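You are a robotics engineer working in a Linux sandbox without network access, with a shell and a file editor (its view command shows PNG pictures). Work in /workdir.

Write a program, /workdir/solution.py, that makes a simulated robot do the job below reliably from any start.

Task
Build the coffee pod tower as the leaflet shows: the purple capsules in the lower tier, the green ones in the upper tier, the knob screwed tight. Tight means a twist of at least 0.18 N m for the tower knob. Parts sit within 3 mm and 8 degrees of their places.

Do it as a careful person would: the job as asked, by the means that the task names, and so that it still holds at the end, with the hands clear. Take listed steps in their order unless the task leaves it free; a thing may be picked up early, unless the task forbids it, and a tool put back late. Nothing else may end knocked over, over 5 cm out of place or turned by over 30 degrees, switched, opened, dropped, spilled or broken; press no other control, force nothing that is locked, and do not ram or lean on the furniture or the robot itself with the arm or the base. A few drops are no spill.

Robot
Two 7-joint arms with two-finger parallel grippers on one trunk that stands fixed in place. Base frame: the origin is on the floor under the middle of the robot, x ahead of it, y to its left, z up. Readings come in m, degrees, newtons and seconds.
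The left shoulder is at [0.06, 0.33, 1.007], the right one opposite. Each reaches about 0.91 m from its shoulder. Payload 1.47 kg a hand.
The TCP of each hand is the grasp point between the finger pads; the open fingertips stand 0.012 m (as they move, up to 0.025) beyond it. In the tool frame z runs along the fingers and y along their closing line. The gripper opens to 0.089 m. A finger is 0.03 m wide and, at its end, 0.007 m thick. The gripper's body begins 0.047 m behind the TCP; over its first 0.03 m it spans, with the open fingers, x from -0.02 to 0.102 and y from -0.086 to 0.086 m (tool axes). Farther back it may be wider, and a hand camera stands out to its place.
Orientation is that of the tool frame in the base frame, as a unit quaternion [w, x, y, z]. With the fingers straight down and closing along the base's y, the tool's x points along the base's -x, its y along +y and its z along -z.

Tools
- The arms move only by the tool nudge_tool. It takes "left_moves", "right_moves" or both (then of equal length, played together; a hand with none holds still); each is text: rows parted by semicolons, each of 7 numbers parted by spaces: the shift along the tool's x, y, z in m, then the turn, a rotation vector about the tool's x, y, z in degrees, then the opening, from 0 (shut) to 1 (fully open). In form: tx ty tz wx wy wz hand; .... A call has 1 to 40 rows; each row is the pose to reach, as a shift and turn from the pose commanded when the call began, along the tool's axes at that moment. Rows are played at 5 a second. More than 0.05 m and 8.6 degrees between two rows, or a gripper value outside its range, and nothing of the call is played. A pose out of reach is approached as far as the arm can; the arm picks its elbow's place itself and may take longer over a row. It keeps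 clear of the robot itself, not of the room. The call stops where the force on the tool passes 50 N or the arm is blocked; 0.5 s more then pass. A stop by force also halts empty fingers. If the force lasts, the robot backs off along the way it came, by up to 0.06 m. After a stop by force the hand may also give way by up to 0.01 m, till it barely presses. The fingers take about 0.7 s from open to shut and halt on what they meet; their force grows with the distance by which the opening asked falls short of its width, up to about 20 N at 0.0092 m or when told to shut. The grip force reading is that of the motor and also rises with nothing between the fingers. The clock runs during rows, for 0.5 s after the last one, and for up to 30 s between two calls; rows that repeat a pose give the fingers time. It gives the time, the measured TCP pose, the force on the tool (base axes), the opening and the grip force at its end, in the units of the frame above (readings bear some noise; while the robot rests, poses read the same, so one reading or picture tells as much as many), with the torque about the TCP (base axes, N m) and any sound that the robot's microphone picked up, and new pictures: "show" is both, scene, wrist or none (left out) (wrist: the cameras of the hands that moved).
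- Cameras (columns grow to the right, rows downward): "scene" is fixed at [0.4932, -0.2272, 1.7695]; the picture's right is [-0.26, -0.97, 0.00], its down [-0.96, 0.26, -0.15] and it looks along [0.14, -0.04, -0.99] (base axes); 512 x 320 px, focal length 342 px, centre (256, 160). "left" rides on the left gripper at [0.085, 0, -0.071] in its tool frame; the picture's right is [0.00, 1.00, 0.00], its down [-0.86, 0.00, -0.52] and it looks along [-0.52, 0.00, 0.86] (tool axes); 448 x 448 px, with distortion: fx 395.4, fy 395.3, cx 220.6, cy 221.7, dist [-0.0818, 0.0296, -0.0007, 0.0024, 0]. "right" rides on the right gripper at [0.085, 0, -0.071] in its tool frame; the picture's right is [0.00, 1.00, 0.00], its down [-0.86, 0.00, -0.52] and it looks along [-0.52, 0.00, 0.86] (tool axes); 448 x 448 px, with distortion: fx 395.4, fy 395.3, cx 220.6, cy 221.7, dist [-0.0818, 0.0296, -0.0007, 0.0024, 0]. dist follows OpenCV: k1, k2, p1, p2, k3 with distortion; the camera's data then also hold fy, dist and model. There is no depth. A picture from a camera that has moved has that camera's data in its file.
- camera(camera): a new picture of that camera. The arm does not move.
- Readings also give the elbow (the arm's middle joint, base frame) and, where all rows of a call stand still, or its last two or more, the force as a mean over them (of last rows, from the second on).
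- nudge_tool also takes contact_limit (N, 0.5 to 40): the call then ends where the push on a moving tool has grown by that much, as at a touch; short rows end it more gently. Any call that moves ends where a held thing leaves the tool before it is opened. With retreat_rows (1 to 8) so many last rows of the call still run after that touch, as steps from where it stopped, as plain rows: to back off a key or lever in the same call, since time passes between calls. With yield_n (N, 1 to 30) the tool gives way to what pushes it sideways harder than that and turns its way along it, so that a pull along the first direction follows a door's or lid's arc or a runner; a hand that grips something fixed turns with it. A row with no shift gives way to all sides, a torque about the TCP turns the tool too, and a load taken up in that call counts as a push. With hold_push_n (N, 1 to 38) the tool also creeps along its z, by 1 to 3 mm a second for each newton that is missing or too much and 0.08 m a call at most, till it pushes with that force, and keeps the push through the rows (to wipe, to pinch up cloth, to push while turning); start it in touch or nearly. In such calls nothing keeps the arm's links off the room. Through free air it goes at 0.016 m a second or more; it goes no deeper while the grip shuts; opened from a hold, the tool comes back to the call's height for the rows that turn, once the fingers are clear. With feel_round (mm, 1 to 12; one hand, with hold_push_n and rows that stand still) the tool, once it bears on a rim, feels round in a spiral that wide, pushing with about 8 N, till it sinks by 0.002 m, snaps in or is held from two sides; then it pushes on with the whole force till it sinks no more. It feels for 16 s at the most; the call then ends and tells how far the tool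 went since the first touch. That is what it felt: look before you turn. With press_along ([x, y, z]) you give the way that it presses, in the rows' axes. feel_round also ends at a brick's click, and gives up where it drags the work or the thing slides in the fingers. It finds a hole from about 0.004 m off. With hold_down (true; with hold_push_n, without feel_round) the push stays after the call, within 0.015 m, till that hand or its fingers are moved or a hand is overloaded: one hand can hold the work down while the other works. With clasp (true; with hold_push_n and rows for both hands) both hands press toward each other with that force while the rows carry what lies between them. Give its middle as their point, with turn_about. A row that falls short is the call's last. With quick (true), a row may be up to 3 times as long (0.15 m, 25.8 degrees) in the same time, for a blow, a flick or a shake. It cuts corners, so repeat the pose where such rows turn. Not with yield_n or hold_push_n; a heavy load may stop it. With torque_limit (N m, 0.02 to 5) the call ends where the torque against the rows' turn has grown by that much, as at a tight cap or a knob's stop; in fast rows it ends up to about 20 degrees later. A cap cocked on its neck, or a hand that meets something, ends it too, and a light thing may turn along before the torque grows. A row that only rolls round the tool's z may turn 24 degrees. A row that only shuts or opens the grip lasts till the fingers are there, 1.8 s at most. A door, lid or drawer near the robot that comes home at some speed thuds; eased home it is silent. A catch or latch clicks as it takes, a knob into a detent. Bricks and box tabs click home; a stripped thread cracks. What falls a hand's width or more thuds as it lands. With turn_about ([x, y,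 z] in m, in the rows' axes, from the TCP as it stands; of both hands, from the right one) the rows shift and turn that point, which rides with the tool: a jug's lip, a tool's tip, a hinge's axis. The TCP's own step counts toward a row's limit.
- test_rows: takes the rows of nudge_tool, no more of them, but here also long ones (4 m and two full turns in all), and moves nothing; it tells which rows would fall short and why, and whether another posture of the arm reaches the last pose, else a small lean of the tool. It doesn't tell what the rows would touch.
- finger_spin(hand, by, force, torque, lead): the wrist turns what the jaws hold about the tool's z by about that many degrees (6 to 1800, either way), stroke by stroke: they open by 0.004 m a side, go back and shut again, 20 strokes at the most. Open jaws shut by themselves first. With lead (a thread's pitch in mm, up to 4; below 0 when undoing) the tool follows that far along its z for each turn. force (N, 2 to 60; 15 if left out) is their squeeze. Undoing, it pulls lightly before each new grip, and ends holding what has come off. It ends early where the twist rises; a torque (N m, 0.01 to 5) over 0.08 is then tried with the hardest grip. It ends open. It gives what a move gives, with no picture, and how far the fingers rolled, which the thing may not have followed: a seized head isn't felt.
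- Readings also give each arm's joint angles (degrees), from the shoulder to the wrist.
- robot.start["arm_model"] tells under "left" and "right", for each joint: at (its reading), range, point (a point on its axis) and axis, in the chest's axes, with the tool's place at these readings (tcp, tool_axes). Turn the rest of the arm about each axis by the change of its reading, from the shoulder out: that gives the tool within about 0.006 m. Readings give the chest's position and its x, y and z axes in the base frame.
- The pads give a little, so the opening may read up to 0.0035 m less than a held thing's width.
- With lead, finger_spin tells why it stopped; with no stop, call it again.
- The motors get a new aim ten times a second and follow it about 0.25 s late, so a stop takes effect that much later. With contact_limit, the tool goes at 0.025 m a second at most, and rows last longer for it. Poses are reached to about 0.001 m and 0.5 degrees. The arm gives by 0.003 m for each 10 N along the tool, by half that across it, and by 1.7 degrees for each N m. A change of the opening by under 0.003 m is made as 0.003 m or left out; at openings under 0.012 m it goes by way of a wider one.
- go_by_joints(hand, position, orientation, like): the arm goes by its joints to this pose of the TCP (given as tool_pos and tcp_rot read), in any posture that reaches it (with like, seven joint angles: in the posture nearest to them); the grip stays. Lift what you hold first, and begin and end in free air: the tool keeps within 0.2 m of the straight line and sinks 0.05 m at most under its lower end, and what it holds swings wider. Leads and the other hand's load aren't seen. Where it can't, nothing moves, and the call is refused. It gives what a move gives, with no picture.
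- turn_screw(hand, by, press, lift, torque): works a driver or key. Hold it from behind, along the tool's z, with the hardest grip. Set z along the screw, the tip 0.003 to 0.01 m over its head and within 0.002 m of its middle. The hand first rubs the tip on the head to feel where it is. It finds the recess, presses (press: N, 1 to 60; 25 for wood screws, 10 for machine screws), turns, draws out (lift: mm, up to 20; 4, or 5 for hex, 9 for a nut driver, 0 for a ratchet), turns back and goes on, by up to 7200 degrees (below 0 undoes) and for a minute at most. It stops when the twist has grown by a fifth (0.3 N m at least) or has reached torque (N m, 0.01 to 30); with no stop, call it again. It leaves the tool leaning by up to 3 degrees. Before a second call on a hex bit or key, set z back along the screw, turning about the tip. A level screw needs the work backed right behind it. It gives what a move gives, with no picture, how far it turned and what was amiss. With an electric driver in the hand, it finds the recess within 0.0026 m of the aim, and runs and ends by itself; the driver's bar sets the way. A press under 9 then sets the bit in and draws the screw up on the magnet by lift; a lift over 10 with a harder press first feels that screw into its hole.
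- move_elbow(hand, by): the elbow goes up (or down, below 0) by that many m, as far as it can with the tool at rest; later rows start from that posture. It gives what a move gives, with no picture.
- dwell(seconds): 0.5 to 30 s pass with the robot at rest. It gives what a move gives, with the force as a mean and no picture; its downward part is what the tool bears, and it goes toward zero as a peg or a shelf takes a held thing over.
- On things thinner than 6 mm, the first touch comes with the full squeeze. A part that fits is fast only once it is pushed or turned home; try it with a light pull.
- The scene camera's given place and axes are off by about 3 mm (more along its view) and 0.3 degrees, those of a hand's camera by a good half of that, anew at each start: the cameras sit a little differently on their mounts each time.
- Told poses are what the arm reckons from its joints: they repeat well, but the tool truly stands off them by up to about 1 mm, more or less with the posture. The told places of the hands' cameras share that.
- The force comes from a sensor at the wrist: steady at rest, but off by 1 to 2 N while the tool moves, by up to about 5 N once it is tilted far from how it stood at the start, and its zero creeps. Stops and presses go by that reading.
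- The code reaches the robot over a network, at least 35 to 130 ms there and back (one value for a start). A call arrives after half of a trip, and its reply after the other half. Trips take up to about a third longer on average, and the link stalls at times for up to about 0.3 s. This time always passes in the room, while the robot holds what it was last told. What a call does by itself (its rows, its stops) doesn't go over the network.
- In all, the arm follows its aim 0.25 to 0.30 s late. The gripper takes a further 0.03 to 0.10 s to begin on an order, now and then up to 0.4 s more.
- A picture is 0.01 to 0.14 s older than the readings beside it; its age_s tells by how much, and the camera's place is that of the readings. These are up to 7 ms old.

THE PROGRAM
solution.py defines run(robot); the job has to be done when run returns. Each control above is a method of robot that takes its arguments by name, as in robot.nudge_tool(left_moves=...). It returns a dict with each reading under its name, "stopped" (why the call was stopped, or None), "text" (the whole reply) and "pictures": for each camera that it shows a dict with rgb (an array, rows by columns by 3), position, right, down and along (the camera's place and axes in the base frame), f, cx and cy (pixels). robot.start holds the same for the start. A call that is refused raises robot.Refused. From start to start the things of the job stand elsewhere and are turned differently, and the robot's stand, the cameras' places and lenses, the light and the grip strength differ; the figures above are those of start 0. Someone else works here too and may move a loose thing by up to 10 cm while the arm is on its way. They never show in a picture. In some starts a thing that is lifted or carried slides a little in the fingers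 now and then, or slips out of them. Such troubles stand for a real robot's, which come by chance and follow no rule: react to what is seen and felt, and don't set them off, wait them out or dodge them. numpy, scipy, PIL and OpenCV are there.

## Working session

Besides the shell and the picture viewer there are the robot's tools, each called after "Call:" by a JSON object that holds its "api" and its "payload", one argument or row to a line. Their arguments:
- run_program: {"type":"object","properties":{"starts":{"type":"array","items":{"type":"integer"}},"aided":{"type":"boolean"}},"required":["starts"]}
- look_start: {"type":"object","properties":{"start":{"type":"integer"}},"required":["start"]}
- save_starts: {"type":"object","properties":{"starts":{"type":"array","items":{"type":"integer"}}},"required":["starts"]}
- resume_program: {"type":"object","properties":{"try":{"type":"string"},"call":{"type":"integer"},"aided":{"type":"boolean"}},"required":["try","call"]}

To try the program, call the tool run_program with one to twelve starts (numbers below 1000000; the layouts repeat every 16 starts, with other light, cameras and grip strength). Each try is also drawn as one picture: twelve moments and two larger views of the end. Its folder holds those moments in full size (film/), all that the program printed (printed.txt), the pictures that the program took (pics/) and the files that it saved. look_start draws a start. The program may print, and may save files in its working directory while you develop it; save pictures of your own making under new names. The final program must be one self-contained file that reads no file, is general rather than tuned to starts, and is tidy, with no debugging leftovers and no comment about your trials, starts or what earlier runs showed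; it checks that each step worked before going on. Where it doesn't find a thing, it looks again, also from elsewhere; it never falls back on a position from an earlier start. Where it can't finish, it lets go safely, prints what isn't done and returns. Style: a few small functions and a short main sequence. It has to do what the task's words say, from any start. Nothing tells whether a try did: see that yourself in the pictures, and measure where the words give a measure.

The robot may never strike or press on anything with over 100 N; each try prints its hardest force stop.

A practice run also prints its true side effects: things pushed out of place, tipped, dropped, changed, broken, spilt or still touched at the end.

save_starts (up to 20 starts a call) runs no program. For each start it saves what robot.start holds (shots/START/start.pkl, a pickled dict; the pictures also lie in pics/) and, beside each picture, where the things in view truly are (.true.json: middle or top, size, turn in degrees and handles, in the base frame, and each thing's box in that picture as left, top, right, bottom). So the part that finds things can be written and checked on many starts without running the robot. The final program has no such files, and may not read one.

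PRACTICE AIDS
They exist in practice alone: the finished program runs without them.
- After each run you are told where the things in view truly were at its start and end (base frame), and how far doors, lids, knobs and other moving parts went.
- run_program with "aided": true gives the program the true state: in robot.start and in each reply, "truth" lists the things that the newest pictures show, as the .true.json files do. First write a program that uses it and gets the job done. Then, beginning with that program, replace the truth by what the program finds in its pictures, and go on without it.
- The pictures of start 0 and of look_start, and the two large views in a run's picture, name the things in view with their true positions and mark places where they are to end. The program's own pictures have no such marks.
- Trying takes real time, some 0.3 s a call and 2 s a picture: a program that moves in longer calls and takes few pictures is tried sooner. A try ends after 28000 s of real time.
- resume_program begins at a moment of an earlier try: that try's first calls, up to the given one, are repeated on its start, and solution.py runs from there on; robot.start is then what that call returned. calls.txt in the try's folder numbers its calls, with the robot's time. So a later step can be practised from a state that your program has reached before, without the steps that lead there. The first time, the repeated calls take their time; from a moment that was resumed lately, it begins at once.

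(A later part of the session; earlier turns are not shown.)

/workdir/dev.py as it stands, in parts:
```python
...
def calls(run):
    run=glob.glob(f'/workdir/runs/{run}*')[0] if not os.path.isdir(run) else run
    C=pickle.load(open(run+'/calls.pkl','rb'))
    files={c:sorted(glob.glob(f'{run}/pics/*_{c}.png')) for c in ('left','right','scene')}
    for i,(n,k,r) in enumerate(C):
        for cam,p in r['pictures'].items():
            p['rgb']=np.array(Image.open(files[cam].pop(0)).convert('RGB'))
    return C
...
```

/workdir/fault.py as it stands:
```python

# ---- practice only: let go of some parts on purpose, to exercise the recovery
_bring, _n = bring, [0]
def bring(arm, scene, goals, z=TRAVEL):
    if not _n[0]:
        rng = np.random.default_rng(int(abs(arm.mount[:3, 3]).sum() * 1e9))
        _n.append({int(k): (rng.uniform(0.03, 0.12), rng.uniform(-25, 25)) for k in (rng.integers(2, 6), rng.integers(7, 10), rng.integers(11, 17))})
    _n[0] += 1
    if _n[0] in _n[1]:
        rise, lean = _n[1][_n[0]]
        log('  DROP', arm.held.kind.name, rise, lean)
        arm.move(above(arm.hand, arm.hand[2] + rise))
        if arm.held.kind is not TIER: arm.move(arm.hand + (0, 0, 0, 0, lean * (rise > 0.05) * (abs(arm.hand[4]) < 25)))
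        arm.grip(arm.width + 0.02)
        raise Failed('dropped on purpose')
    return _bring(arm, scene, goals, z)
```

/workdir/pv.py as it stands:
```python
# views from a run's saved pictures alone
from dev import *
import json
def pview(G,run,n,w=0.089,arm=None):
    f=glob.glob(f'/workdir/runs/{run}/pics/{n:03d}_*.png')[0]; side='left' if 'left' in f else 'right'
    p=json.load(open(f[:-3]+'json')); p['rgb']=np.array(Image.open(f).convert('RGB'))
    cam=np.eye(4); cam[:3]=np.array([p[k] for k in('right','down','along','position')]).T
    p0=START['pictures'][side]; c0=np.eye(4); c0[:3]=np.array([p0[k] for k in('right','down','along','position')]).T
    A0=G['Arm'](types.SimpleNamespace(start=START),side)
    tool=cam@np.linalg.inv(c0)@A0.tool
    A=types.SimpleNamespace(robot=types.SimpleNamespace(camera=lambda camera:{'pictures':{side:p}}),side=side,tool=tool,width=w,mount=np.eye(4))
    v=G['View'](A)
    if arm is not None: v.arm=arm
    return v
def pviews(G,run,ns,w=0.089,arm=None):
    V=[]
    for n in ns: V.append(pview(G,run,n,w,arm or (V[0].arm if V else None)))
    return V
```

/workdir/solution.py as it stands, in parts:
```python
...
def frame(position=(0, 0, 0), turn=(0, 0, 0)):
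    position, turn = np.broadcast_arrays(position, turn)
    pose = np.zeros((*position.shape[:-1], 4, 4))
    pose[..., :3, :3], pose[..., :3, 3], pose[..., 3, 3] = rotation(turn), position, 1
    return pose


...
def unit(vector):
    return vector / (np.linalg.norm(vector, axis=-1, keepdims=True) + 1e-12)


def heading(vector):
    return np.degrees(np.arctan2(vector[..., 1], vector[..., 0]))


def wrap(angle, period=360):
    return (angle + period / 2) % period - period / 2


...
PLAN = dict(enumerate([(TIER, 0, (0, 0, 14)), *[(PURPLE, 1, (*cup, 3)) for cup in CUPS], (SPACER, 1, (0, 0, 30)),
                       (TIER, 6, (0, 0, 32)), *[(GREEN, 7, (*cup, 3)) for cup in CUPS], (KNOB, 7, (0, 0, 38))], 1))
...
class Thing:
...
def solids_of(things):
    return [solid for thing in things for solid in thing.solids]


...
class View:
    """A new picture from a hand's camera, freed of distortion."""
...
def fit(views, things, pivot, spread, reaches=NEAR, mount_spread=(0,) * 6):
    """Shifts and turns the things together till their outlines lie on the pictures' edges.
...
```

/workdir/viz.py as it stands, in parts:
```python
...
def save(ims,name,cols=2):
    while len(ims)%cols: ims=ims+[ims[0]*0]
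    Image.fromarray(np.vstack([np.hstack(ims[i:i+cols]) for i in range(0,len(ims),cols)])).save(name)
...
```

```bash
cd /workdir && for f in tw.py tw2.py ty.py rv.py dev.py; do echo "## $f"; cat $f | head -60; done; sed -n 258,402p solution.py
```

```text
## tw.py
import sys,pickle,numpy as np,glob
def tr(r,name):
    for t in r.get('truth') or []:
        if t['name']==name: return t
def show(run,frm=None):
    C=pickle.load(open(f'/workdir/runs/{run}/calls.pkl','rb'))
    if frm is None:
        frm=[i for i,(n,k,r) in enumerate(C) if 'torque_limit' in k and r['stopped']]
        frm=frm[0]-4 if frm else 0
    print('==',run)
    for i,(n,k,r) in enumerate(C):
        if i<frm or 'right_tool_pos' not in r: continue
        b,kn=tr(r,'pod tower base'),tr(r,'tower knob')
        key='yaw'
        opt={a:(len(v.split(';')) if 'moves' in a else v) for a,v in k.items()}
        print(i,n[:6],*opt.values(),'z %.4f j7 %.0f F %s Tz %.2f w %.4f gf %.0f'%(r['right_tool_pos'][2],r['right_joint angles'][6],r.get('right_mean force',r['right_wrist_force']),r['right_ft_torque'][2],r['right_width'],r['right_gripper_force']),
              'base %.1f rel %.1f'%(b[key],(kn[key]-b[key])%360) if b and kn else '', (r['stopped'] or '')[:50])
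        if r['right_tool_pos'][2]>0.93 and i>frm+3: break
if __name__=='__main__':
    for run in sys.argv[1:]: show(run)
## tw2.py
import sys,pickle,glob,numpy as np
from tw import tr
for d in sorted(sum((glob.glob('/workdir/runs/'+a) for a in sys.argv[1:]),[])):
    C=pickle.load(open(d+'/calls.pkl','rb')); out=[]; n=0; prev=None
    for i,(nm,k,r) in enumerate(C):
        b,kn=tr(r,'pod tower base'),tr(r,'tower knob'); rel=(kn['yaw']-b['yaw']) if b and kn else np.nan
        if 'torque_limit' in k:
            n+=1
            if r['stopped'] or k['torque_limit']>0.1:
                r2=C[i+1][2]; b2,k2=tr(r2,'pod tower base'),tr(r2,'tower knob'); rel2=(k2['yaw']-b2['yaw']) if b2 and k2 else np.nan
                out.append('%d:lim%.2f %s j%.0f T%.2f gf%.0f knob%+.0f%+.0f b%+.0f'%(n,k['torque_limit'],'STOP' if r['stopped'] else 'end',r['right_joint angles'][6]-j,r['right_ft_torque'][2],r['right_gripper_force'],-((prev-rel)%360 if k['torque_limit']<0.1 else (prev-rel+180)%360-180),(rel2-rel+180)%360-180,(b['yaw']-pb) if b else np.nan))
        if 'right_joint angles' in r: j=r['right_joint angles'][6]; prev=rel; pb=b['yaw'] if b else np.nan
    print(d[-12:],' | '.join(out))
## ty.py
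import pickle,glob,sys,numpy as np
for d in sorted(sum((glob.glob('/workdir/runs/'+a) for a in sys.argv[1:]),[])):
    C=pickle.load(open(d+'/calls.pkl','rb')); L=open(d+'/log.txt').read().split('\n')
    marks={}; cur=0
    for l in L:
        if l.startswith('#'): cur=int(l[1:].split()[0])
        if l.startswith('STEP'): marks[cur+1]=l[5:8]
    out=[]; prev=None
    for i,(n,k,r) in enumerate(C):
        if i in marks: out.append('|'+marks[i])
        T=r.get('truth',[]); b=[t for t in T if t['name']=='pod tower base']
        if not b: continue
        b=b[0]; tiers={int(t['centre'][2]>0.8):t for t in T if t['name']=='pod tier' and np.hypot(*(np.array(t['centre'])-b['centre'])[:2])<0.004 and min(abs(t['centre'][2]-0.769),abs(t['centre'][2]-0.831))<0.003}
        s=(b['yaw'],*[(tiers[j]['yaw']-b['yaw']+45)%90-45 if j in tiers else (prev[j+1] if prev else None) for j in (0,1)])
        if s!=prev: out.append('#%d b%d:'%(i,s[0])+','.join('%+d'%x for x in s[1:] if x is not None))
        prev=s
    est=[l for l in L if l.startswith('  base')][-1].split(']')[1].split()[0]
    print(d[-12:],'est %.1f'%float(est),' '.join(out))
## rv.py
from rc import *
ims=[]
for mode,n,seed in eval(sys.argv[1]):
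    sc,step,part=case(n,seed,mode); H=sc.heights(part)
    im=np.dstack([((H-0.74)/0.15*200+40).clip(0,255).astype(np.uint8)]*3); im[g.heights([part])>0.741]=(255,0,0); im[:int((sc.front-0.1)/0.002)]=(0,0,80)
    im=cv2.resize(im[50:480,80:560][::-1,::-1],None,fx=1,fy=1); cv2.putText(im,f'{mode} {n} {seed}',(5,20),0,0.6,(255,255,0),2); ims.append(im)
sheet(ims,'m.png',4)
## dev.py
import pickle,glob,os,numpy as np,cv2
from PIL import Image
np.set_printoptions(precision=4,suppress=True,linewidth=200)
def calls(run):
    run=glob.glob(f'/workdir/runs/{run}*')[0] if not os.path.isdir(run) else run
    C=pickle.load(open(run+'/calls.pkl','rb'))
    files={c:sorted(glob.glob(f'{run}/pics/*_{c}.png')) for c in ('left','right','scene')}
    for i,(n,k,r) in enumerate(C):
        for cam,p in r['pictures'].items():
            p['rgb']=np.array(Image.open(files[cam].pop(0)).convert('RGB'))
    return C
def shots(run):
    out=[]; last={}
    for i,(n,k,r) in enumerate(calls(run)):
        last={**last,**r,'call':i}
        if n=='camera': out.append(last)
    return out
def truth(replies):
    out=[]
    for r in replies:
        for t in r.get('truth',[]):
            if not any(o['name']==t['name'] and o['centre']==t['centre'] for o in out): out.append(t)
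    return out
def sheet(ims,name,cols):
    h=max(i.shape[0] for i in ims); w=max(i.shape[1] for i in ims)
    W=np.zeros((h*((len(ims)+cols-1)//cols),w*cols,3),np.uint8)
    for k,i in enumerate(ims):
        if i.ndim==2: i=np.dstack([i]*3)
        W[k//cols*h:k//cols*h+i.shape[0],k%cols*w:k%cols*w+i.shape[1]]=i
    Image.fromarray(W).save('/workdir/v/'+name)
def load_src(*names):
    G={}; exec(compile(''.join(open(f).read() for f in sorted(glob.glob('/workdir/'+os.environ.get('SRC','src')+'/[a-y]_*.py')) if not names or os.path.basename(f)[0] in names),'src','exec'),G); return G
RUNS=['011_start2','011_start4']+[f'012_start{s}' for s in (0,5,6,7,9,13,15)]
import types
def view(G,r,arm=None,cam='right',w=None):
    rob=types.SimpleNamespace(start={**START,**r},camera=lambda camera:r)
    A=G['Arm'](rob,cam)
    if w: A.width=w
    v=G['View'](A)
    if arm is not None: v.arm=arm
    return v
START=pickle.load(open('/workdir/shots/0/start.pkl','rb'))
def views(G,S):
    V=[view(G,r,cam=next(iter(r['pictures']))) for r in S]
    for v in V:
        if v.arm.side=='right': v.arm=V[0].arm
    return V
NAMES={'base':'BASE','tier':'TIER','purple':'PURPLE','green':'GREEN','spacer':'SPACER','knob':'KNOB','tower leaflet':'LEAFLET','feeder':'FEEDER'}
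def overlay(G,v,things,size=400,pad=12,gamma=1):
    P,N,St=G['outline'](v,G['back_to_front'](v,things)); uv=v.project(P)
    allp=v.project(np.vstack([c for t in things for _,c in t.solids])).clip(0,448)
    m=(allp.min(0)+allp.max(0))/2; h=(allp.max(0)-allp.min(0)).max()/2+pad; S=size/2/h
    im=cv2.warpAffine((255*(v.rgb.clip(0,255)/255)**gamma).astype(np.uint8),np.array([[S,0,(h-m[0])*S],[0,S,(h-m[1])*S]]),(size,size),flags=cv2.INTER_CUBIC)
    if len(P):
        off,w=G['find_edges'](v,uv,N,St,3)
        for p,o,ww in zip((uv-m+h)*S,off,w): cv2.circle(im,tuple(np.round(p*16).astype(int)),20,(0,255,0) if abs(o)<1.2 and ww>0.5 else (255,0,0),-1,cv2.LINE_AA,4)
    return im
def calibrated(G,run):
    S=shots(run); V=views(G,S); T=truth(S); Thing,fit,BASE,frame,UP=(G[k] for k in('Thing','fit','BASE','frame','UP'))
    b=Thing(BASE,G['candidates'](V[:6],BASE)[0][1]); ms=(0.002,0.002,0.002,0.2,0.2,0.2)
    """A new picture from a hand's camera, freed of distortion."""

    def __init__(self, arm):
        picture = arm.robot.camera(camera=arm.side)["pictures"][arm.side]
        self.arm, self.tool, self.gap = arm, arm.tool, arm.width / 2
        self.told = np.eye(4)
        self.told[:3] = np.array([picture[key] for key in ("right", "down", "along", "position")]).T
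        self.lens = np.array([[picture["f"], 0, picture["cx"]], [0, picture["fy"], picture["cy"]], [0, 0, 1]])
        rgb = cv2.undistort(picture["rgb"].astype(np.float32), self.lens, np.array(picture["dist"]))
        self.rgb = cv2.GaussianBlur(rgb, (0, 0), 0.8)
        self.free = np.ones(rgb.shape[:2], np.uint8)
        for corners in hand_boxes(arm.width)[:6]:
            paint(self.free, self.project(moved(self.tool, corners)), 0)
        self.free = cv2.erode(self.free, np.ones((7, 7)), borderValue=0)
        self.others = []  # solids that may hide what is looked for

    @property
    def camera(self):
        return self.told @ self.arm.mount

    def project(self, points, motion=np.eye(4), slip=np.eye(4)):
        pixels = moved(np.linalg.inv(self.camera @ slip) @ motion, points) @ self.lens.T
        return pixels[..., :2] / np.maximum(pixels[..., 2:], 0.01)

    def in_front(self, solids):
        """Those of the other solids that are nearer to the camera than these."""
        ranges = np.linalg.norm([corners.mean(axis=0) for _, corners in solids + self.others] - self.camera[:3, 3], axis=1)
        return list(compress(self.others, ranges[len(solids):] < ranges[:len(solids)].mean()))

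    def layer(self, colour):
        red, green, blue = np.log(self.rgb + 25).transpose(2, 0, 1)
        if colour in ("red", "grey"):
            light = red if colour == "red" else green
            return light - np.median(light[self.free > 0])
        tints = {"purple": np.minimum(red, blue) - green, "green": green - np.maximum(red, blue),
                 "brown": np.minimum(red - green, (red - blue) / 2), "blue": (blue - red) / 2}
        return np.clip(tints[colour], 0, 0.25) * 3


def table_map(views, colour, level):
    """The mean of the views' layers, laid on a level plane; and where any of them shows it."""
    total, count = np.zeros((2, *MAP_SHAPE), np.float32)
    plane = np.array([[0, CELL, MAP_CORNER[0]], [CELL, 0, MAP_CORNER[1]], [0, 0, TABLE + level], [0, 0, 1]])
    for view in views:
        warp = view.lens @ (np.linalg.inv(view.camera) @ plane)[:3]
        seen = cv2.warpPerspective(np.dstack([view.layer(colour) * view.free, view.free]), warp, MAP_SHAPE[::-1],
                                   flags=cv2.INTER_LINEAR | cv2.WARP_INVERSE_MAP)
        total += seen[..., 0]
        count += seen[..., 1]
    return total / np.maximum(count, 1), count > 0


def back_to_front(view, things):
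    """The solids of things with a common axis, in the order in which they hide each other."""
    axis = things[0].pose[:3, 2]
    solids = sorted(solids_of(things), key=lambda solid: round((solid[1] @ axis).mean(), 6))
    return solids if (view.camera[:3, 3] - solids[-1][1][0]) @ axis > 0 else solids[::-1]


def outline(view, solids):
    """Points on the visible edges of the solids, with their normals in the picture and their colour steps."""
    edges, hulls = [], []
    for index, (tone, corners) in enumerate(solids + view.in_front(solids)):
        pixels = view.project(corners)
        first = cv2.convexHull(pixels.astype(np.float32), returnPoints=False)[:, 0]
        second = np.roll(first, -1)
        sides = pixels[second] - pixels[first]
        normals = unit(sides[:, ::-1] * (1, -1))
        hulls.append((index, tone, pixels[first], normals))
        if index < len(solids):
            ends = np.r_[0, np.cumsum(np.linalg.norm(sides, axis=1))]
            side, share = np.divmod(np.interp(np.arange(1, ends[-1], max(3, ends[-1] / 150)), ends, range(len(ends))), 1)
            side = side.astype(int)
            points = corners[first[side]] + (corners[second[side]] - corners[first[side]]) * share[:, None]
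            edges.append((points, normals[side], np.full(len(side), index), np.full(len(side), tone, "U8")))
    points, normals, owners, tones = map(np.concatenate, zip(*edges))
    pixels = view.project(points)
    inside = ((pixels > 6) & (pixels < np.array(view.free.shape[::-1]) - 7)).all(axis=1)
    between = abs(moved(np.linalg.inv(view.tool), points)[:, 1]) < view.gap + 0.002
    keep = inside & (between | (view.free[tuple((pixels * inside[:, None]).astype(int).T[::-1])] > 0))
    for index, tone, corners, outward in hulls:
        depth = (pixels @ outward.T - (corners * outward).sum(axis=1)).max(axis=1)
        keep &= (depth > 0.7) | (owners == index) | ((owners > index) & (tones != tone))
    return points[keep], normals[keep], np.array([STEPS[tone] for tone in tones[keep]]).reshape(-1, 3)


def find_edges(view, pixels, normals, steps, reach):
    """How far along each normal the picture has such an edge, and how strong that is."""
    offsets = np.arange(-reach - 1, reach + 1.1, 0.5)
    places = (pixels[:, None] + normals[:, None] * offsets[:, None]).astype(np.float32)
    profile = cv2.remap(view.rgb, places, None, cv2.INTER_LINEAR, borderMode=cv2.BORDER_REPLICATE)
    change, offsets = (profile[:, :-4] - profile[:, 4:]) / 2, offsets[2:-2]
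    strength = np.where(steps.any(axis=1)[:, None], (change * steps[:, None]).sum(-1), np.linalg.norm(change, axis=-1))
    peaks = (strength >= np.roll(strength, 1, 1)) & (strength >= np.roll(strength, -1, 1)) & (abs(offsets) < reach)
    best = (peaks * np.sqrt(np.maximum(strength, 0)) * (1 - 0.6 * (offsets / reach) ** 2)).argmax(axis=1)
    before, peak, after = (strength[np.arange(len(best)), (best + k) % len(offsets)] for k in (-1, 0, 1))
    shift = 0.25 * (after - before) / np.maximum(2 * peak - before - after, 1e-3)
    return offsets[best] + np.clip(shift, -0.25, 0.25), np.clip(peak / 3 - 0.5, 0, 1) * (best > 0)


def fit(views, things, pivot, spread, reaches=NEAR, mount_spread=(0,) * 6):
    """Shifts and turns the things together till their outlines lie on the pictures' edges.

    spread is the expected error along and about the pivot's axes. With mount_spread, the camera's
    place on its hand is corrected too.
    """
    spread, change = np.r_[spread, mount_spread], np.zeros(12)
    scenes = [(view, back_to_front(view, things)) for view in views]
    for reach in reaches:
        trials = (change + np.vstack([np.zeros(12), np.eye(12) / 100])) * spread
        nudges = frame(trials[:, 6:9], trials[:, 9:])
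        motions = pivot @ frame(trials[:, :3], trials[:, 3:6]) @ np.linalg.inv(pivot)
        found = [(np.zeros((1, 12)), [0], [0])]
        for view, solids in scenes:
            seen_as = view.camera @ np.linalg.inv(view.camera @ nudges[0]) @ motions[0]
            points, normals, steps = outline(view, [(tone, moved(seen_as, corners)) for tone, corners in solids])
            if len(points) > 10:
                pixels = view.project(moved(np.linalg.inv(seen_as), points), motions, nudges)
                found.append((((pixels[1:] - pixels[0]) * normals).sum(-1).T * 100,
                              *find_edges(view, pixels[0], normals, steps, reach)))
        slopes, misses, weights = map(np.concatenate, zip(*found))
        step = np.zeros(12)
        for _ in range(4):
            left = misses - slopes @ step
            weighted = slopes.T * weights / (1 + (3 * left / reach) ** 2) ** 2 * min(1, 100 / len(weights))
            step = np.linalg.solve(weighted @ slopes + np.eye(12), weighted @ misses - change)
        change += step
    change *= spread
    views[0].arm.mount = views[0].arm.mount @ frame(change[6:9], change[9:])
    motion = pivot @ frame(change[:3], change[3:6]) @ np.linalg.inv(pivot)
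    support = (weights * np.exp(-(2 * left / reach) ** 2)).sum() / max(len(weights), 40)
    return [Thing(thing.kind, motion @ thing.pose, support) for thing in things]


def search(views, things, pivot, starts, spread=(0.01, 0.01, 0, 0, 0, 20), enough=1.0, **options):
    """The best fit of the things, begun from each of these changes about the pivot till one is good enough."""
    fits = []
    for start in pivot @ starts:
        guess = [Thing(thing.kind, start @ np.linalg.inv(pivot) @ thing.pose) for thing in things]
        fits.append(fit(views, guess, start, spread, **options))
        if fits[-1][0].support > enough:
            break
    return max(fits, key=lambda fitted: fitted[0].support)
```

```bash
cd /workdir && cat > twist12.py <<'E'
import glob,json,sys,types,numpy as np
from PIL import Image
import solution as S
from multiprocessing import Pool
M=np.eye(4); M[:3,0]=(0,1,0); M[:3,1]=S.unit(np.array([-.86,0,-.52])); M[:3,2]=S.unit(np.array([-.52,0,.86])); M[:3,3]=(.085,0,-.071)
def load(f,arm):
    p=json.load(open(f[:-3]+'json')); p['rgb']=np.array(Image.open(f).convert('RGB'))
    T=np.eye(4); T[:3]=np.array([p[k] for k in('right','down','along','position')]).T
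    arm.tool=T@np.linalg.inv(M); arm.robot=types.SimpleNamespace(camera=lambda camera:{'pictures':{'right':p}})
    return S.View(arm)
def tower(pose):
    t={0:S.Thing(S.BASE,pose)}
    for n,(k,on,at) in S.PLAN.items(): t[n]=S.Thing(k,t[on].pose@S.frame(np.array(at)/1000))
    t[12].pose=t[7].pose@S.frame((0,0,0.030))
    return t
def one(d):
    fs=sorted(glob.glob(d+'/pics/*_right.png'),key=lambda f:int(f.split('/')[-1].split('_')[0]))[-4:]
    arm=types.SimpleNamespace(side='right',width=0.0888,mount=np.eye(4))
    V=[load(f,arm) for f in fs]
    c=np.mean([v.tool[:3,3] for v in V],0)
    best=None
    for yaw in range(0,90,15):
        for dx in (0,0.02):
            away=S.unit(c[:2]-(0.06,-0.33))*dx
            t=tower(S.frame((c[0]+away[0],c[1]+away[1],S.TABLE),(0,0,yaw)))
            up=[t[n] for n in (7,8,9,10,11,12)]
            r=S.fit(V,up,up[0].pose,(0.01,0.01,0,0,0,10),S.FAR)
            if best is None or r[0].support>best[0].support: best=r
    up=S.fit(V,best,best[0].pose,(0.003,0.003,0.001,0,0,5),(4,3,3,2,2),S.MOUNT_SPREAD)
    t=tower(up[0].pose@S.frame((0,0,-0.076)))
    for v in V: v.others=S.solids_of(up)
    res=[]
    for turn in (0,-4,4,-8,8):
        R=t[1].pose@S.frame(turn=(0,0,turn))@np.linalg.inv(t[1].pose)
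        low=[S.Thing(t[n].kind,R@t[n].pose) for n in (1,2,3,4,5)]
        res.append(S.fit(V,low,low[0].pose,(0.0005,0.0005,0.0003,0,0,5),(4,3,3,2,2)))
    low=max(res,key=lambda r:r[0].support)
    tw=S.wrap(S.heading(up[0].pose[:3,0])-S.heading(low[0].pose[:3,0]),90)
    return '%s at %.3f %.3f support up %.2f low %.2f twist %+.1f'%(d[-12:],*up[0].pose[:2,3],up[0].support,low[0].support,tw)
if __name__=='__main__':
    ds=sorted(sum((glob.glob('runs/'+a) for a in sys.argv[1:]),[]))
    with Pool(4) as P:
        for l in P.imap(one,ds): print(l,flush=True)
E
nproc; time OMP_NUM_THREADS=1 timeout 500 python3 twist12.py '046_*'
```

```text
2
046_start604 at 0.564 -0.248 support up 0.51 low 0.39 twist +1.2
046_start605 at 0.603 -0.152 support up 0.28 low 0.27 twist +3.8
046_start606 at 0.651 -0.266 support up 0.42 low 0.39 twist -1.0
046_start607 at 0.685 -0.175 support up 0.36 low 0.37 twist -0.3
046_start608 at 0.718 -0.283 support up 0.46 low 0.38 twist +4.6
046_start609 at 0.647 -0.239 support up 0.50 low 0.39 twist +1.3
046_start610 at 0.552 -0.210 support up 0.55 low 0.38 twist +0.1
046_start611 at 0.702 -0.192 support up 0.41 low 0.40 twist -0.1
046_start612 at 0.692 -0.181 support up 0.50 low 0.34 twist -0.3
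046_start613 at 0.543 -0.204 support up 0.48 low 0.29 twist -0.4
046_start614 at 0.720 -0.185 support up 0.26 low 0.32 twist -0.7
046_start615 at 0.628 -0.293 support up 0.50 low 0.39 twist +0.6
real	1m18.433s
user	2m31.962s
sys	0m0.327s
```

View /workdir/runs/046_start605/film.png

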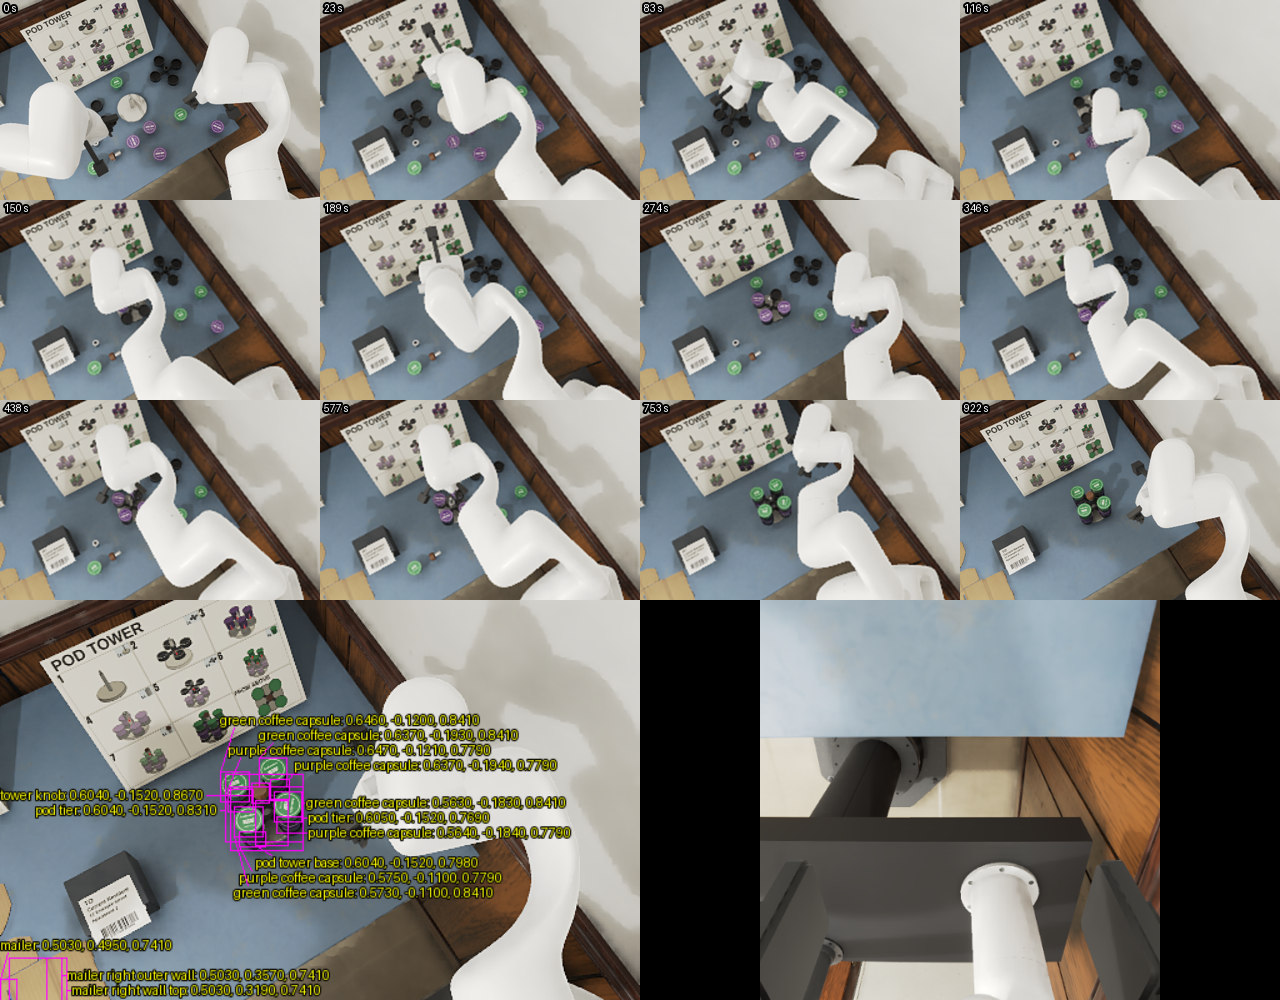

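```bash
cd /workdir && python3 - <<'E'
from PIL import Image
import glob,numpy as np,cv2
fs=sorted(glob.glob('runs/046_start608/film/*.png'))
print([ (f.split('/')[-1],Image.open(f).size) for f in fs][:2])
ims=[]
for f in fs[4:]:
    im=np.array(Image.open(f).convert('RGB')); h,w=im.shape[:2]
    c=im[int(h*.33):int(h*.70),int(w*.38):int(w*.62)]
    c=cv2.resize(c,(440,424),interpolation=cv2.INTER_CUBIC); cv2.putText(c,f.split('/')[-1],(5,24),0,0.8,(255,255,0),2); ims.append(c)
Image.fromarray(np.vstack([np.hstack(ims[:4]),np.hstack(ims[4:])])).save('v/608b.png')
E
```

```text
[('00_0s.png', (640, 400)), ('01_27s.png', (640, 400))]
```

View /workdir/v/608b.png

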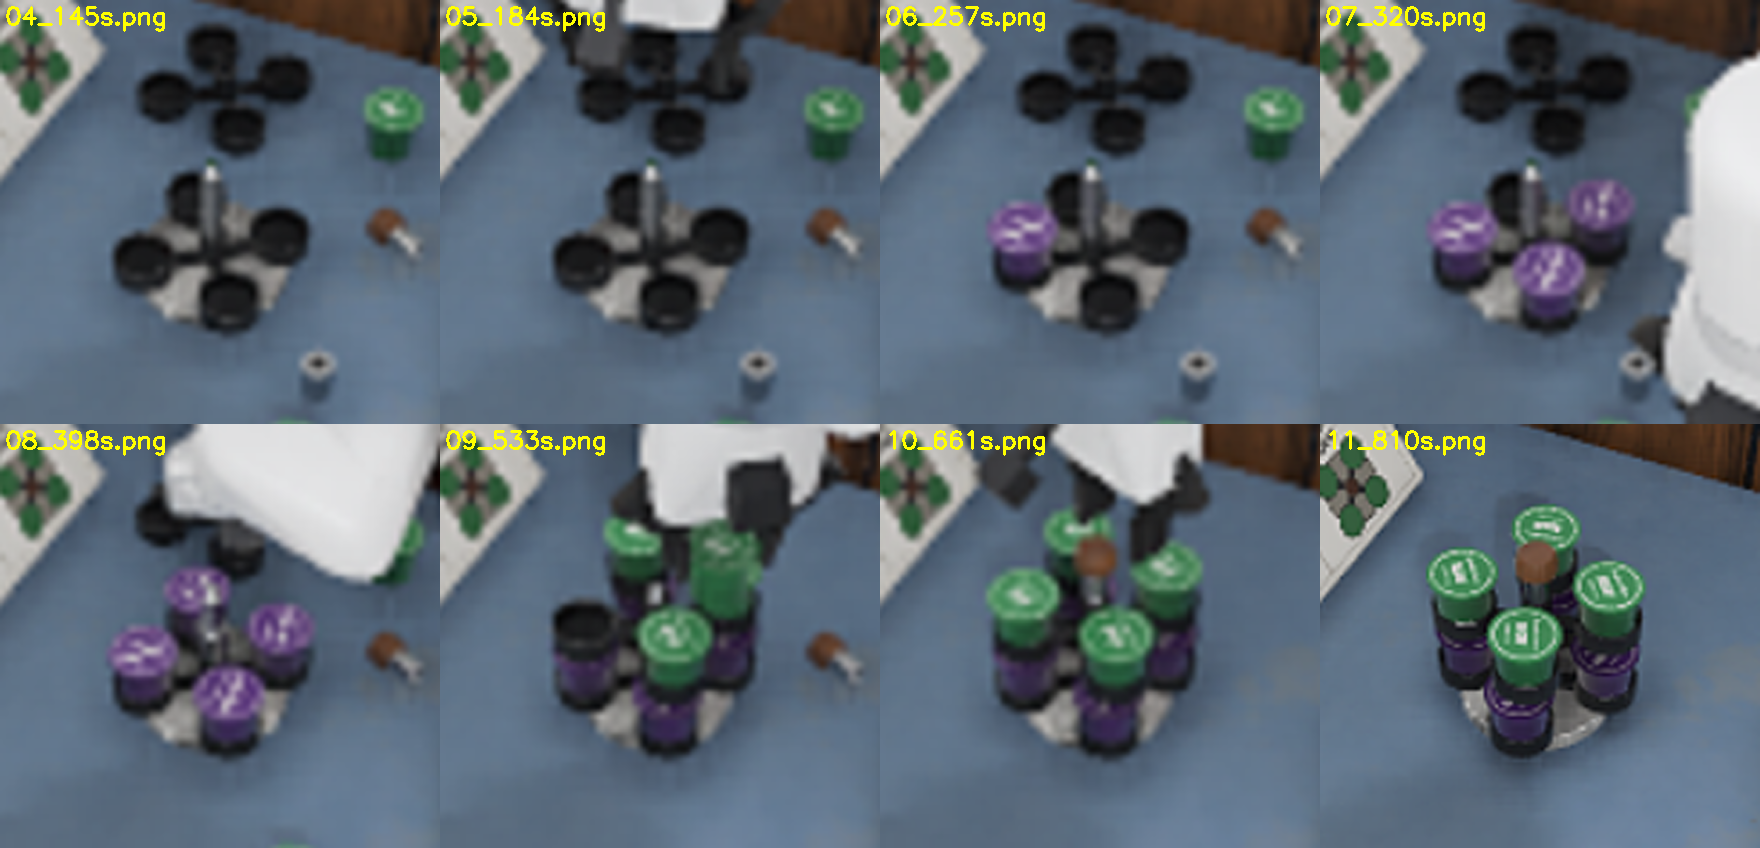

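```bash
cd /workdir && python3 - <<'E'
for s in range(604,616):
    L=[l.split() for l in open(f'runs/046_start{s}/calls.txt') if l[0].isdigit()]
    L=[(int(l[0]),float(l[1]),l[3]) for l in L]
    cams=[i for i,l in enumerate(L) if l[2]=='camera']
    a,b=cams[-5],cams[-4]
    print(s,L[a][0],' '.join(('e' if L[i][2]=='move_elbow' else '%.1f'%(L[i][1]-L[i-1][1])) for i in range(a+1,b)))
E
sed -n '/^class Arm/,/^def above/p' solution.py | head -130; ls -d runs/*/calls.pkl | tail -5
```

```text
604 332 4.1 e 3.2 e 1.0 2.6 1.3 3.9 1.0 3.1 1.2 3.5 1.0 3.0 1.3 5.3 1.0 3.1 1.0 3.9 1.0 3.0 1.0 3.4 1.0 3.1 1.0 4.4 1.0 3.1 1.0 5.4 1.0 3.0 1.0 3.9 1.1 3.0 1.2 2.2 1.0 3.1 1.2 7.8 1.0 3.0 1.0 1.3 1.0 3.0 1.0 2.6 1.0 3.0 0.8 e 1.0 3.2 e 2.7 e 1.8 e 1.0
605 422 5.2 e 2.0 1.0 2.6 1.0 4.8 1.3 2.9 1.0 3.4 1.0 3.0 1.0 3.9 1.0 3.1 1.0 4.9 1.0 3.0 1.2 3.8 1.0 3.0 1.3 3.4 0.9 3.1 1.0 4.4 1.4 3.0 1.0 3.9 1.0 3.2 1.2 2.1 1.0 3.0 1.2 5.7 1.0 3.0 0.9 1.0 4.4 e 2.6 e 1.0
606 328 5.6 e 2.1 1.0 2.7 1.1 5.5 1.5 3.0 1.3 4.4 1.1 3.1 1.0 3.5 1.1 3.0 1.1 4.1 1.1 3.3 1.5 4.9 1.1 3.1 1.0 3.5 1.2 3.4 1.3 4.6 1.1 3.2 1.1 4.5 1.4 3.1 1.1 2.1 1.1 3.1 1.0 6.2 1.1 3.1 1.0 1.1 4.4 e 3.1 e 1.1
607 264 5.5 e 2.2 1.1 2.6 1.0 4.4 1.9 3.0 1.0 3.9 1.1 3.0 1.2 3.4 1.5 3.1 1.1 4.1 1.0 3.1 1.0 4.9 1.0 3.0 1.0 3.9 1.3 3.1 1.0 3.5 1.0 3.0 1.0 3.5 1.0 3.0 1.1 2.1 1.0 3.1 1.1 7.7 1.0 3.0 1.8 1.0 3.1 e 4.5 e 1.3 1.0
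608 345 5.6 e 2.2 1.1 2.6 1.3 4.9 1.1 3.0 1.1 5.1 1.9 3.2 1.0 4.5 2.1 3.0 1.1 5.0 1.2 3.1 1.3 5.4 1.2 3.1 1.3 3.4 1.1 3.0 1.3 3.4 1.1 3.1 1.3 4.9 1.5 3.0 1.3 2.2 1.1 3.1 1.0 7.8 1.1 3.1 0.8 e 1.1 4.2 e 3.3 e 1.0
609 276 5.4 e 2.1 1.1 2.6 1.1 4.5 1.4 3.1 1.1 3.6 1.1 3.1 1.0 4.0 1.0 3.1 1.1 4.9 1.0 3.1 1.3 4.9 1.1 3.0 1.1 4.9 1.1 3.1 1.0 3.5 1.1 3.0 1.3 3.5 1.4 3.1 1.1 2.4 1.3 3.0 1.1 8.0 1.1 3.1 0.8 1.1 4.2 e 3.1 e 1.1
610 345 4.0 e 2.8 e 1.2 1.0 2.7 1.2 3.4 1.0 3.0 1.1 3.9 1.5 3.1 1.0 3.4 1.0 3.2 1.0 3.9 1.1 3.0 1.2 3.4 1.0 3.0 1.0 3.5 1.0 3.0 1.0 3.4 1.5 3.1 1.0 4.4 1.0 3.0 1.0 2.2 1.0 3.0 1.3 5.5 1.0 3.0 0.8 e 1.1 3.4 e 2.6 e 2.0 e 1.0
611 303 5.6 e 2.2 1.1 2.6 1.0 4.9 1.0 3.0 1.5 4.9 1.0 3.2 1.0 4.9 1.4 3.1 1.0 3.5 1.0 3.1 1.3 4.9 1.0 3.0 1.0 3.9 1.0 3.1 1.2 3.5 1.0 3.1 1.1 4.4 1.0 3.0 1.0 2.2 1.0 3.2 1.2 4.7 1.0 3.0 0.8 e 1.0 4.6 e 2.8 e 1.0
612 287 5.7 e 2.3 1.1 2.7 1.1 4.0 1.1 3.1 1.3 4.5 1.0 3.1 1.3 4.0 1.5 3.2 1.1 4.0 1.3 3.1 1.3 4.9 1.5 3.3 1.1 3.5 1.5 3.1 1.1 3.5 1.2 3.1 1.1 3.5 1.1 3.1 1.1 2.2 1.1 3.1 1.5 5.4 1.1 3.1 0.8 e 1.1 4.1 e 3.4 e 1.1
613 305 3.6 e 2.7 e 1.7 1.0 2.6 1.0 4.4 1.1 3.0 1.0 3.5 1.5 3.1 1.0 3.5 1.0 3.0 1.2 4.5 1.0 3.0 1.2 3.4 1.1 3.0 1.2 3.4 1.0 3.1 1.2 3.4 1.0 3.1 1.0 3.4 1.4 3.2 1.2 2.6 1.0 3.0 1.1 6.4 1.0 3.0 0.9 e 1.0 3.0 e 2.6 e 1.8 e 1.0
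614 321 e 4.9 2.4 1.1 2.7 1.3 3.4 1.1 3.1 1.1 4.4 1.2 3.0 1.0 4.0 1.0 3.0 1.3 3.4 1.0 3.1 1.0 4.4 1.1 3.1 1.2 4.4 1.1 3.0 1.0 4.9 1.3 3.2 1.0 4.4 1.0 3.2 1.0 2.4 1.0 3.1 1.0 7.9 1.0 3.0 1.1 1.2 1.0 3.0 1.3 1.5 1.0 3.0 1.0 e 1.0 4.3 e 3.2 e 1.1
615 288 5.5 e 1.9 1.0 2.6 0.9 3.6 0.9 3.0 0.9 3.4 1.0 2.9 1.2 4.8 1.0 2.9 1.0 3.3 1.0 3.0 0.9 3.4 0.9 3.0 1.1 3.6 1.0 2.9 1.0 4.3 1.0 3.1 0.9 3.4 0.9 3.0 0.9 2.2 1.1 3.0 1.1 6.6 1.1 3.0 0.7 1.0 4.2 e 2.6 e 1.0
class Arm:
    def __init__(self, robot, side):
        self.robot, self.side = robot, side
        self.outward = 1 if side == "left" else -1
        self.model = {key: np.array(value) for key, value in robot.start["arm_model"][side].items()}
        self.chest = np.array(robot.start["chest position"])
        self.shoulder = self.chest + self.model["point"][0]
        self.mount = np.eye(4)  # the correction of the camera's told place
        self.held = None        # the part in the fingers, with its pose in the tool's frame
        self.grasp = None       # the hand pose in which it was taken
        self.read(robot.start)
        self.opening = self.width

    def read(self, reply):
        w, x, y, z = reply[f"{self.side}_tcp_rot"]
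        self.tool = frame(reply[f"{self.side}_tool_pos"], Rotation.from_quat([x, y, z, w]).as_rotvec(degrees=True))
        self.width = reply[f"{self.side}_width"]
        self.push, self.twist = reply[f"{self.side}_wrist_force"][2], reply[f"{self.side}_ft_torque"][2]
        self.joints = np.array(reply[f"{self.side}_joint angles"])
        self.hand = hand_pose(self.tool, heading(self.tool[:3, 3] - self.shoulder) + self.outward * self.joints[6])
        return reply

    @property
    def grips(self):
        return self.width > self.opening + 0.002

    def call(self, control, **arguments):
        return self.read(getattr(self.robot, control)(**arguments))

    def nudge(self, rows, **options):
        """Plays shifts and turns in the tool's axes; tells why it was stopped, if it was."""
        rows = np.c_[rows, np.full(len(rows), self.opening / FULL_OPENING)]
        text = "; ".join(" ".join(f"{value:.5f}" for value in row) for row in rows)
        return self.call("nudge_tool", **{f"{self.side}_moves": text}, **options)["stopped"]

    def play(self, path, **options):
        shifts = np.linalg.inv(self.tool) @ tool_frame(path)
        return self.nudge(np.c_[shifts[:, :3, 3], rotation_vector(shifts[:, :3, :3])], **options)

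    def roll(self, turns, depth=0.0, **options):
        return self.nudge([(0, 0, depth, 0, 0, turn) for turn in turns], **options)

    def move(self, *corners, stride=0.04, **options):
        """Goes through free air, in stretches between which it keeps the elbow swung inward, or at least upright."""
        path = np.array(steps(self.hand, corners, stride) + [corners[-1]])
        while len(path):
            swing, _, drop = self.elbow(self.links(self.joints)[1])
            aim = SWING if swing > 0 else 0
            if abs(swing - aim) > 10 and abs(drop) > 0.01:
                self.call("move_elbow", hand=self.side, by=-float(drop))
            swings = self.elbow(self.links(self.predict(self.joints, path[:40]))[1])[0]
            fine = (abs(swings - aim) < 20) & (abs(path[:40, 3:] - self.hand[3:]).sum(axis=1) < 165)
            count = max(int(np.cumprod(fine).sum()), min(2, len(path)))
            stopped = self.play(path[:count], **options)
            if stopped or np.linalg.norm((self.hand - path[count - 1]) / (0.008, 0.008, 0.008, 4, 4)) > 1:
                raise Failed(stopped or f"the {self.side} hand fell short of its pose")
            path = path[count:]

    def grip(self, opening):
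        self.opening = np.clip(opening, 0, FULL_OPENING)
        self.roll([0])

    def links(self, joints):
        """The tool's frame, and a point on each joint's axis with that axis."""
        turned = frame(np.broadcast_to(self.chest, (*joints.shape[:-1], 3)))
        points, axes = [], []
        for k, (point, axis) in enumerate(zip(self.model["point"], self.model["axis"])):
            points.append(turned[..., :3, :3] @ point + turned[..., :3, 3])
            axes.append(turned[..., :3, :3] @ axis)
            turn = (joints[..., k:k + 1] - self.model["at"][k]) * axis
            turned = turned @ frame(point, turn) @ frame(-point)
        tool = turned @ frame(self.model["tcp"], rotation_vector(self.model["tool_axes"].T))
        return tool, np.stack(points, -2), np.stack(axes, -2)

    def elbow(self, points):
        """The elbow's swing toward the robot's middle, its shift per radian, and how far it should drop."""
        shoulder, elbow, wrist = points[..., 0, :], points[..., 3, :], points[..., 4, :]
        axis = unit(wrist - shoulder)
        inward = unit(np.cross(axis, UP)) * self.outward
        upward = unit(UP - axis * axis[..., 2:])
        across, above = (((elbow - shoulder) * way).sum(-1) for way in (inward, upward))
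        drop = upward[..., 2] * (above - np.hypot(across, above) * np.cos(np.radians(SWING * (across > 0))))
        return np.degrees(np.arctan2(across, above)), inward * above[..., None] - upward * across[..., None], drop

    def predict(self, joints, path, keep_swing=False):
        """The joint angles along a path: the arm makes the least joint motion that gets there."""
        history = []
        for hand in path:
            tool, points, axes = self.links(joints)
            goal = tool_frame(hand)
            turn = rotation_vector(goal[..., :3, :3] @ np.swapaxes(tool[..., :3, :3], -1, -2))
            error = np.concatenate([goal[..., :3, 3] - tool[..., :3, 3], np.radians(turn)], -1)
            effect = np.concatenate([np.cross(axes, tool[..., None, :3, 3] - points), axes], -1)
            if keep_swing:
                swing, shift, _ = self.elbow(points)
                along = (np.cross(axes, points[..., 3:4, :] - points) * unit(shift)[..., None, :]).sum(-1)
                effect = np.concatenate([effect, (along * (np.arange(7) < 3))[..., None]], -1)
                missing = np.radians(SWING - swing) * np.linalg.norm(shift, axis=-1)
                error = np.concatenate([error, missing[..., None] / 2], -1)
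            square = np.swapaxes(effect, -1, -2) @ effect + 1e-4 * np.eye(effect.shape[-1])
            joints = joints + np.degrees(effect @ np.linalg.solve(square, error[..., None]))[..., 0]
            history.append(joints)
        return np.array(history)


# ---------------------------------------------------------------- what stands where

YAWS = changes(yaw=range(0, 360, 10))


def heights(solids):
    """The table map of how high the solids reach."""
    field = np.full(MAP_SHAPE, TABLE, np.float32)
    for _, corners in sorted(solids, key=lambda solid: solid[1][:, 2].max()):
        paint(field, cells(corners), corners[:, 2].max())
    return field


def grown(field, margin):
    return cv2.dilate(field, cv2.getStructuringElement(cv2.MORPH_ELLIPSE, (2 * round(margin / CELL) + 1,) * 2))


def look_up(field, points):
    column, row = np.moveaxis(np.round(cells(points)).astype(int), -1, 0)
    return field[row.clip(0, MAP_SHAPE[0] - 1), column.clip(0, MAP_SHAPE[1] - 1)]


def distances_from(point):
    return np.linalg.norm(MAP_PLACES - point[:2], axis=-1)

runs/037_start410/calls.pkl
runs/037_start411/calls.pkl
runs/043_start506/calls.pkl
runs/044_start506/calls.pkl
runs/045_start502/calls.pkl
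```

```bash
cd /workdir && ls -d runs/*/calls.pkl | awk -F/ '{print substr($2,1,3)}' | sort | uniq -c | tr '\n' ' '; echo; timeout 300 python3 tw2.py '042_*' 2>&1 | cut -c1-420; cat build.sh; cat mkres.py | head -40
```

```text
      2 011       7 012       6 013       1 014       1 015       1 016       1 017       6 018       1 019       1 020       1 021       1 022       1 023       1 024      10 025       8 026       6 027       6 028       2 030      12 031       1 032      12 033       1 035       1 036      12 037       1 043       1 044       1 045 
Traceback (most recent call last):
  File "/workdir/tw2.py", line 4, in <module>
    C=pickle.load(open(d+'/calls.pkl','rb')); out=[]; n=0; prev=None
                  ~~~~^^^^^^^^^^^^^^^^^^^^^
FileNotFoundError: [Errno 2] No such file or directory: '/workdir/runs/042_start500/calls.pkl'
#!/bin/bash
cd /workdir
case "$1" in
  final) cat src/[a-y]_*.py | grep -v '^ *log(' > solution.py;;
  resume) cat src/[a-y]_*.py resume.py src/z_dev.py > solution.py;;
  fault) cat src/[a-y]_*.py fault.py src/z_dev.py > solution.py;;
  *) cat src/[a-y]_*.py src/z_dev.py > solution.py;;
esac
python3 -c "import ast;ast.parse(open('solution.py').read())"
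# practice only: lets the program begin in the middle of an earlier try
from pv import *
import sys
G=load_src(); G['log']=lambda *a:None; g=types.SimpleNamespace(**G)
run,numbers=sys.argv[1],eval(sys.argv[2])
ns=sorted(int(os.path.basename(f).split('_')[0]) for f in glob.glob(f'runs/{run}/pics/*_right.png'))[1:11]
V=pviews(G,run,ns); arm=V[0].arm; sc=g.Scene(); G['look_round']=lambda *a:V[6:]
g.find_base(arm,sc,V[:6]); sc.front,sc.wall=g.find_table(V[:6]); sc.take_stock(V[:6])
for k in numbers: sc.tower[k]=g.Thing(g.PLAN[k][0],sc.seats(k)[0]); print(k,sc.tower[k].pose[:3,3])
open('resume.py','w').write(f'''
_build = build
def build(arms, scene, attempt):
    if not attempt:
        arms[0].mount = np.array({arm.mount.tolist()})
        scene.front, scene.wall = {float(sc.front)}, {float(sc.wall)}
        scene.tower = {{0: Thing(BASE, np.array({sc.tower[0].pose.tolist()}))}}
        for k in {list(numbers)}: scene.tower[k] = Thing(PLAN[k][0], scene.seats(k)[0])
        paint(scene.area, cells(np.array({[t.pose[:3,3].tolist() for t in (sc.tower[0],*sc.loose)]})), 1)
    _build(arms, scene, attempt + 1)
''')
if len(sys.argv)>3: open('resume.py','a').write(f"""
class _Done(BaseException): pass
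_add, _run0 = add_part, run
def add_part(arms, scene, number):
    _add(arms, scene, number)
    if number == {sys.argv[3]}: raise _Done
def run(robot):
    try: _run0(robot)
    except _Done: print('stopped for practice')
""")
```

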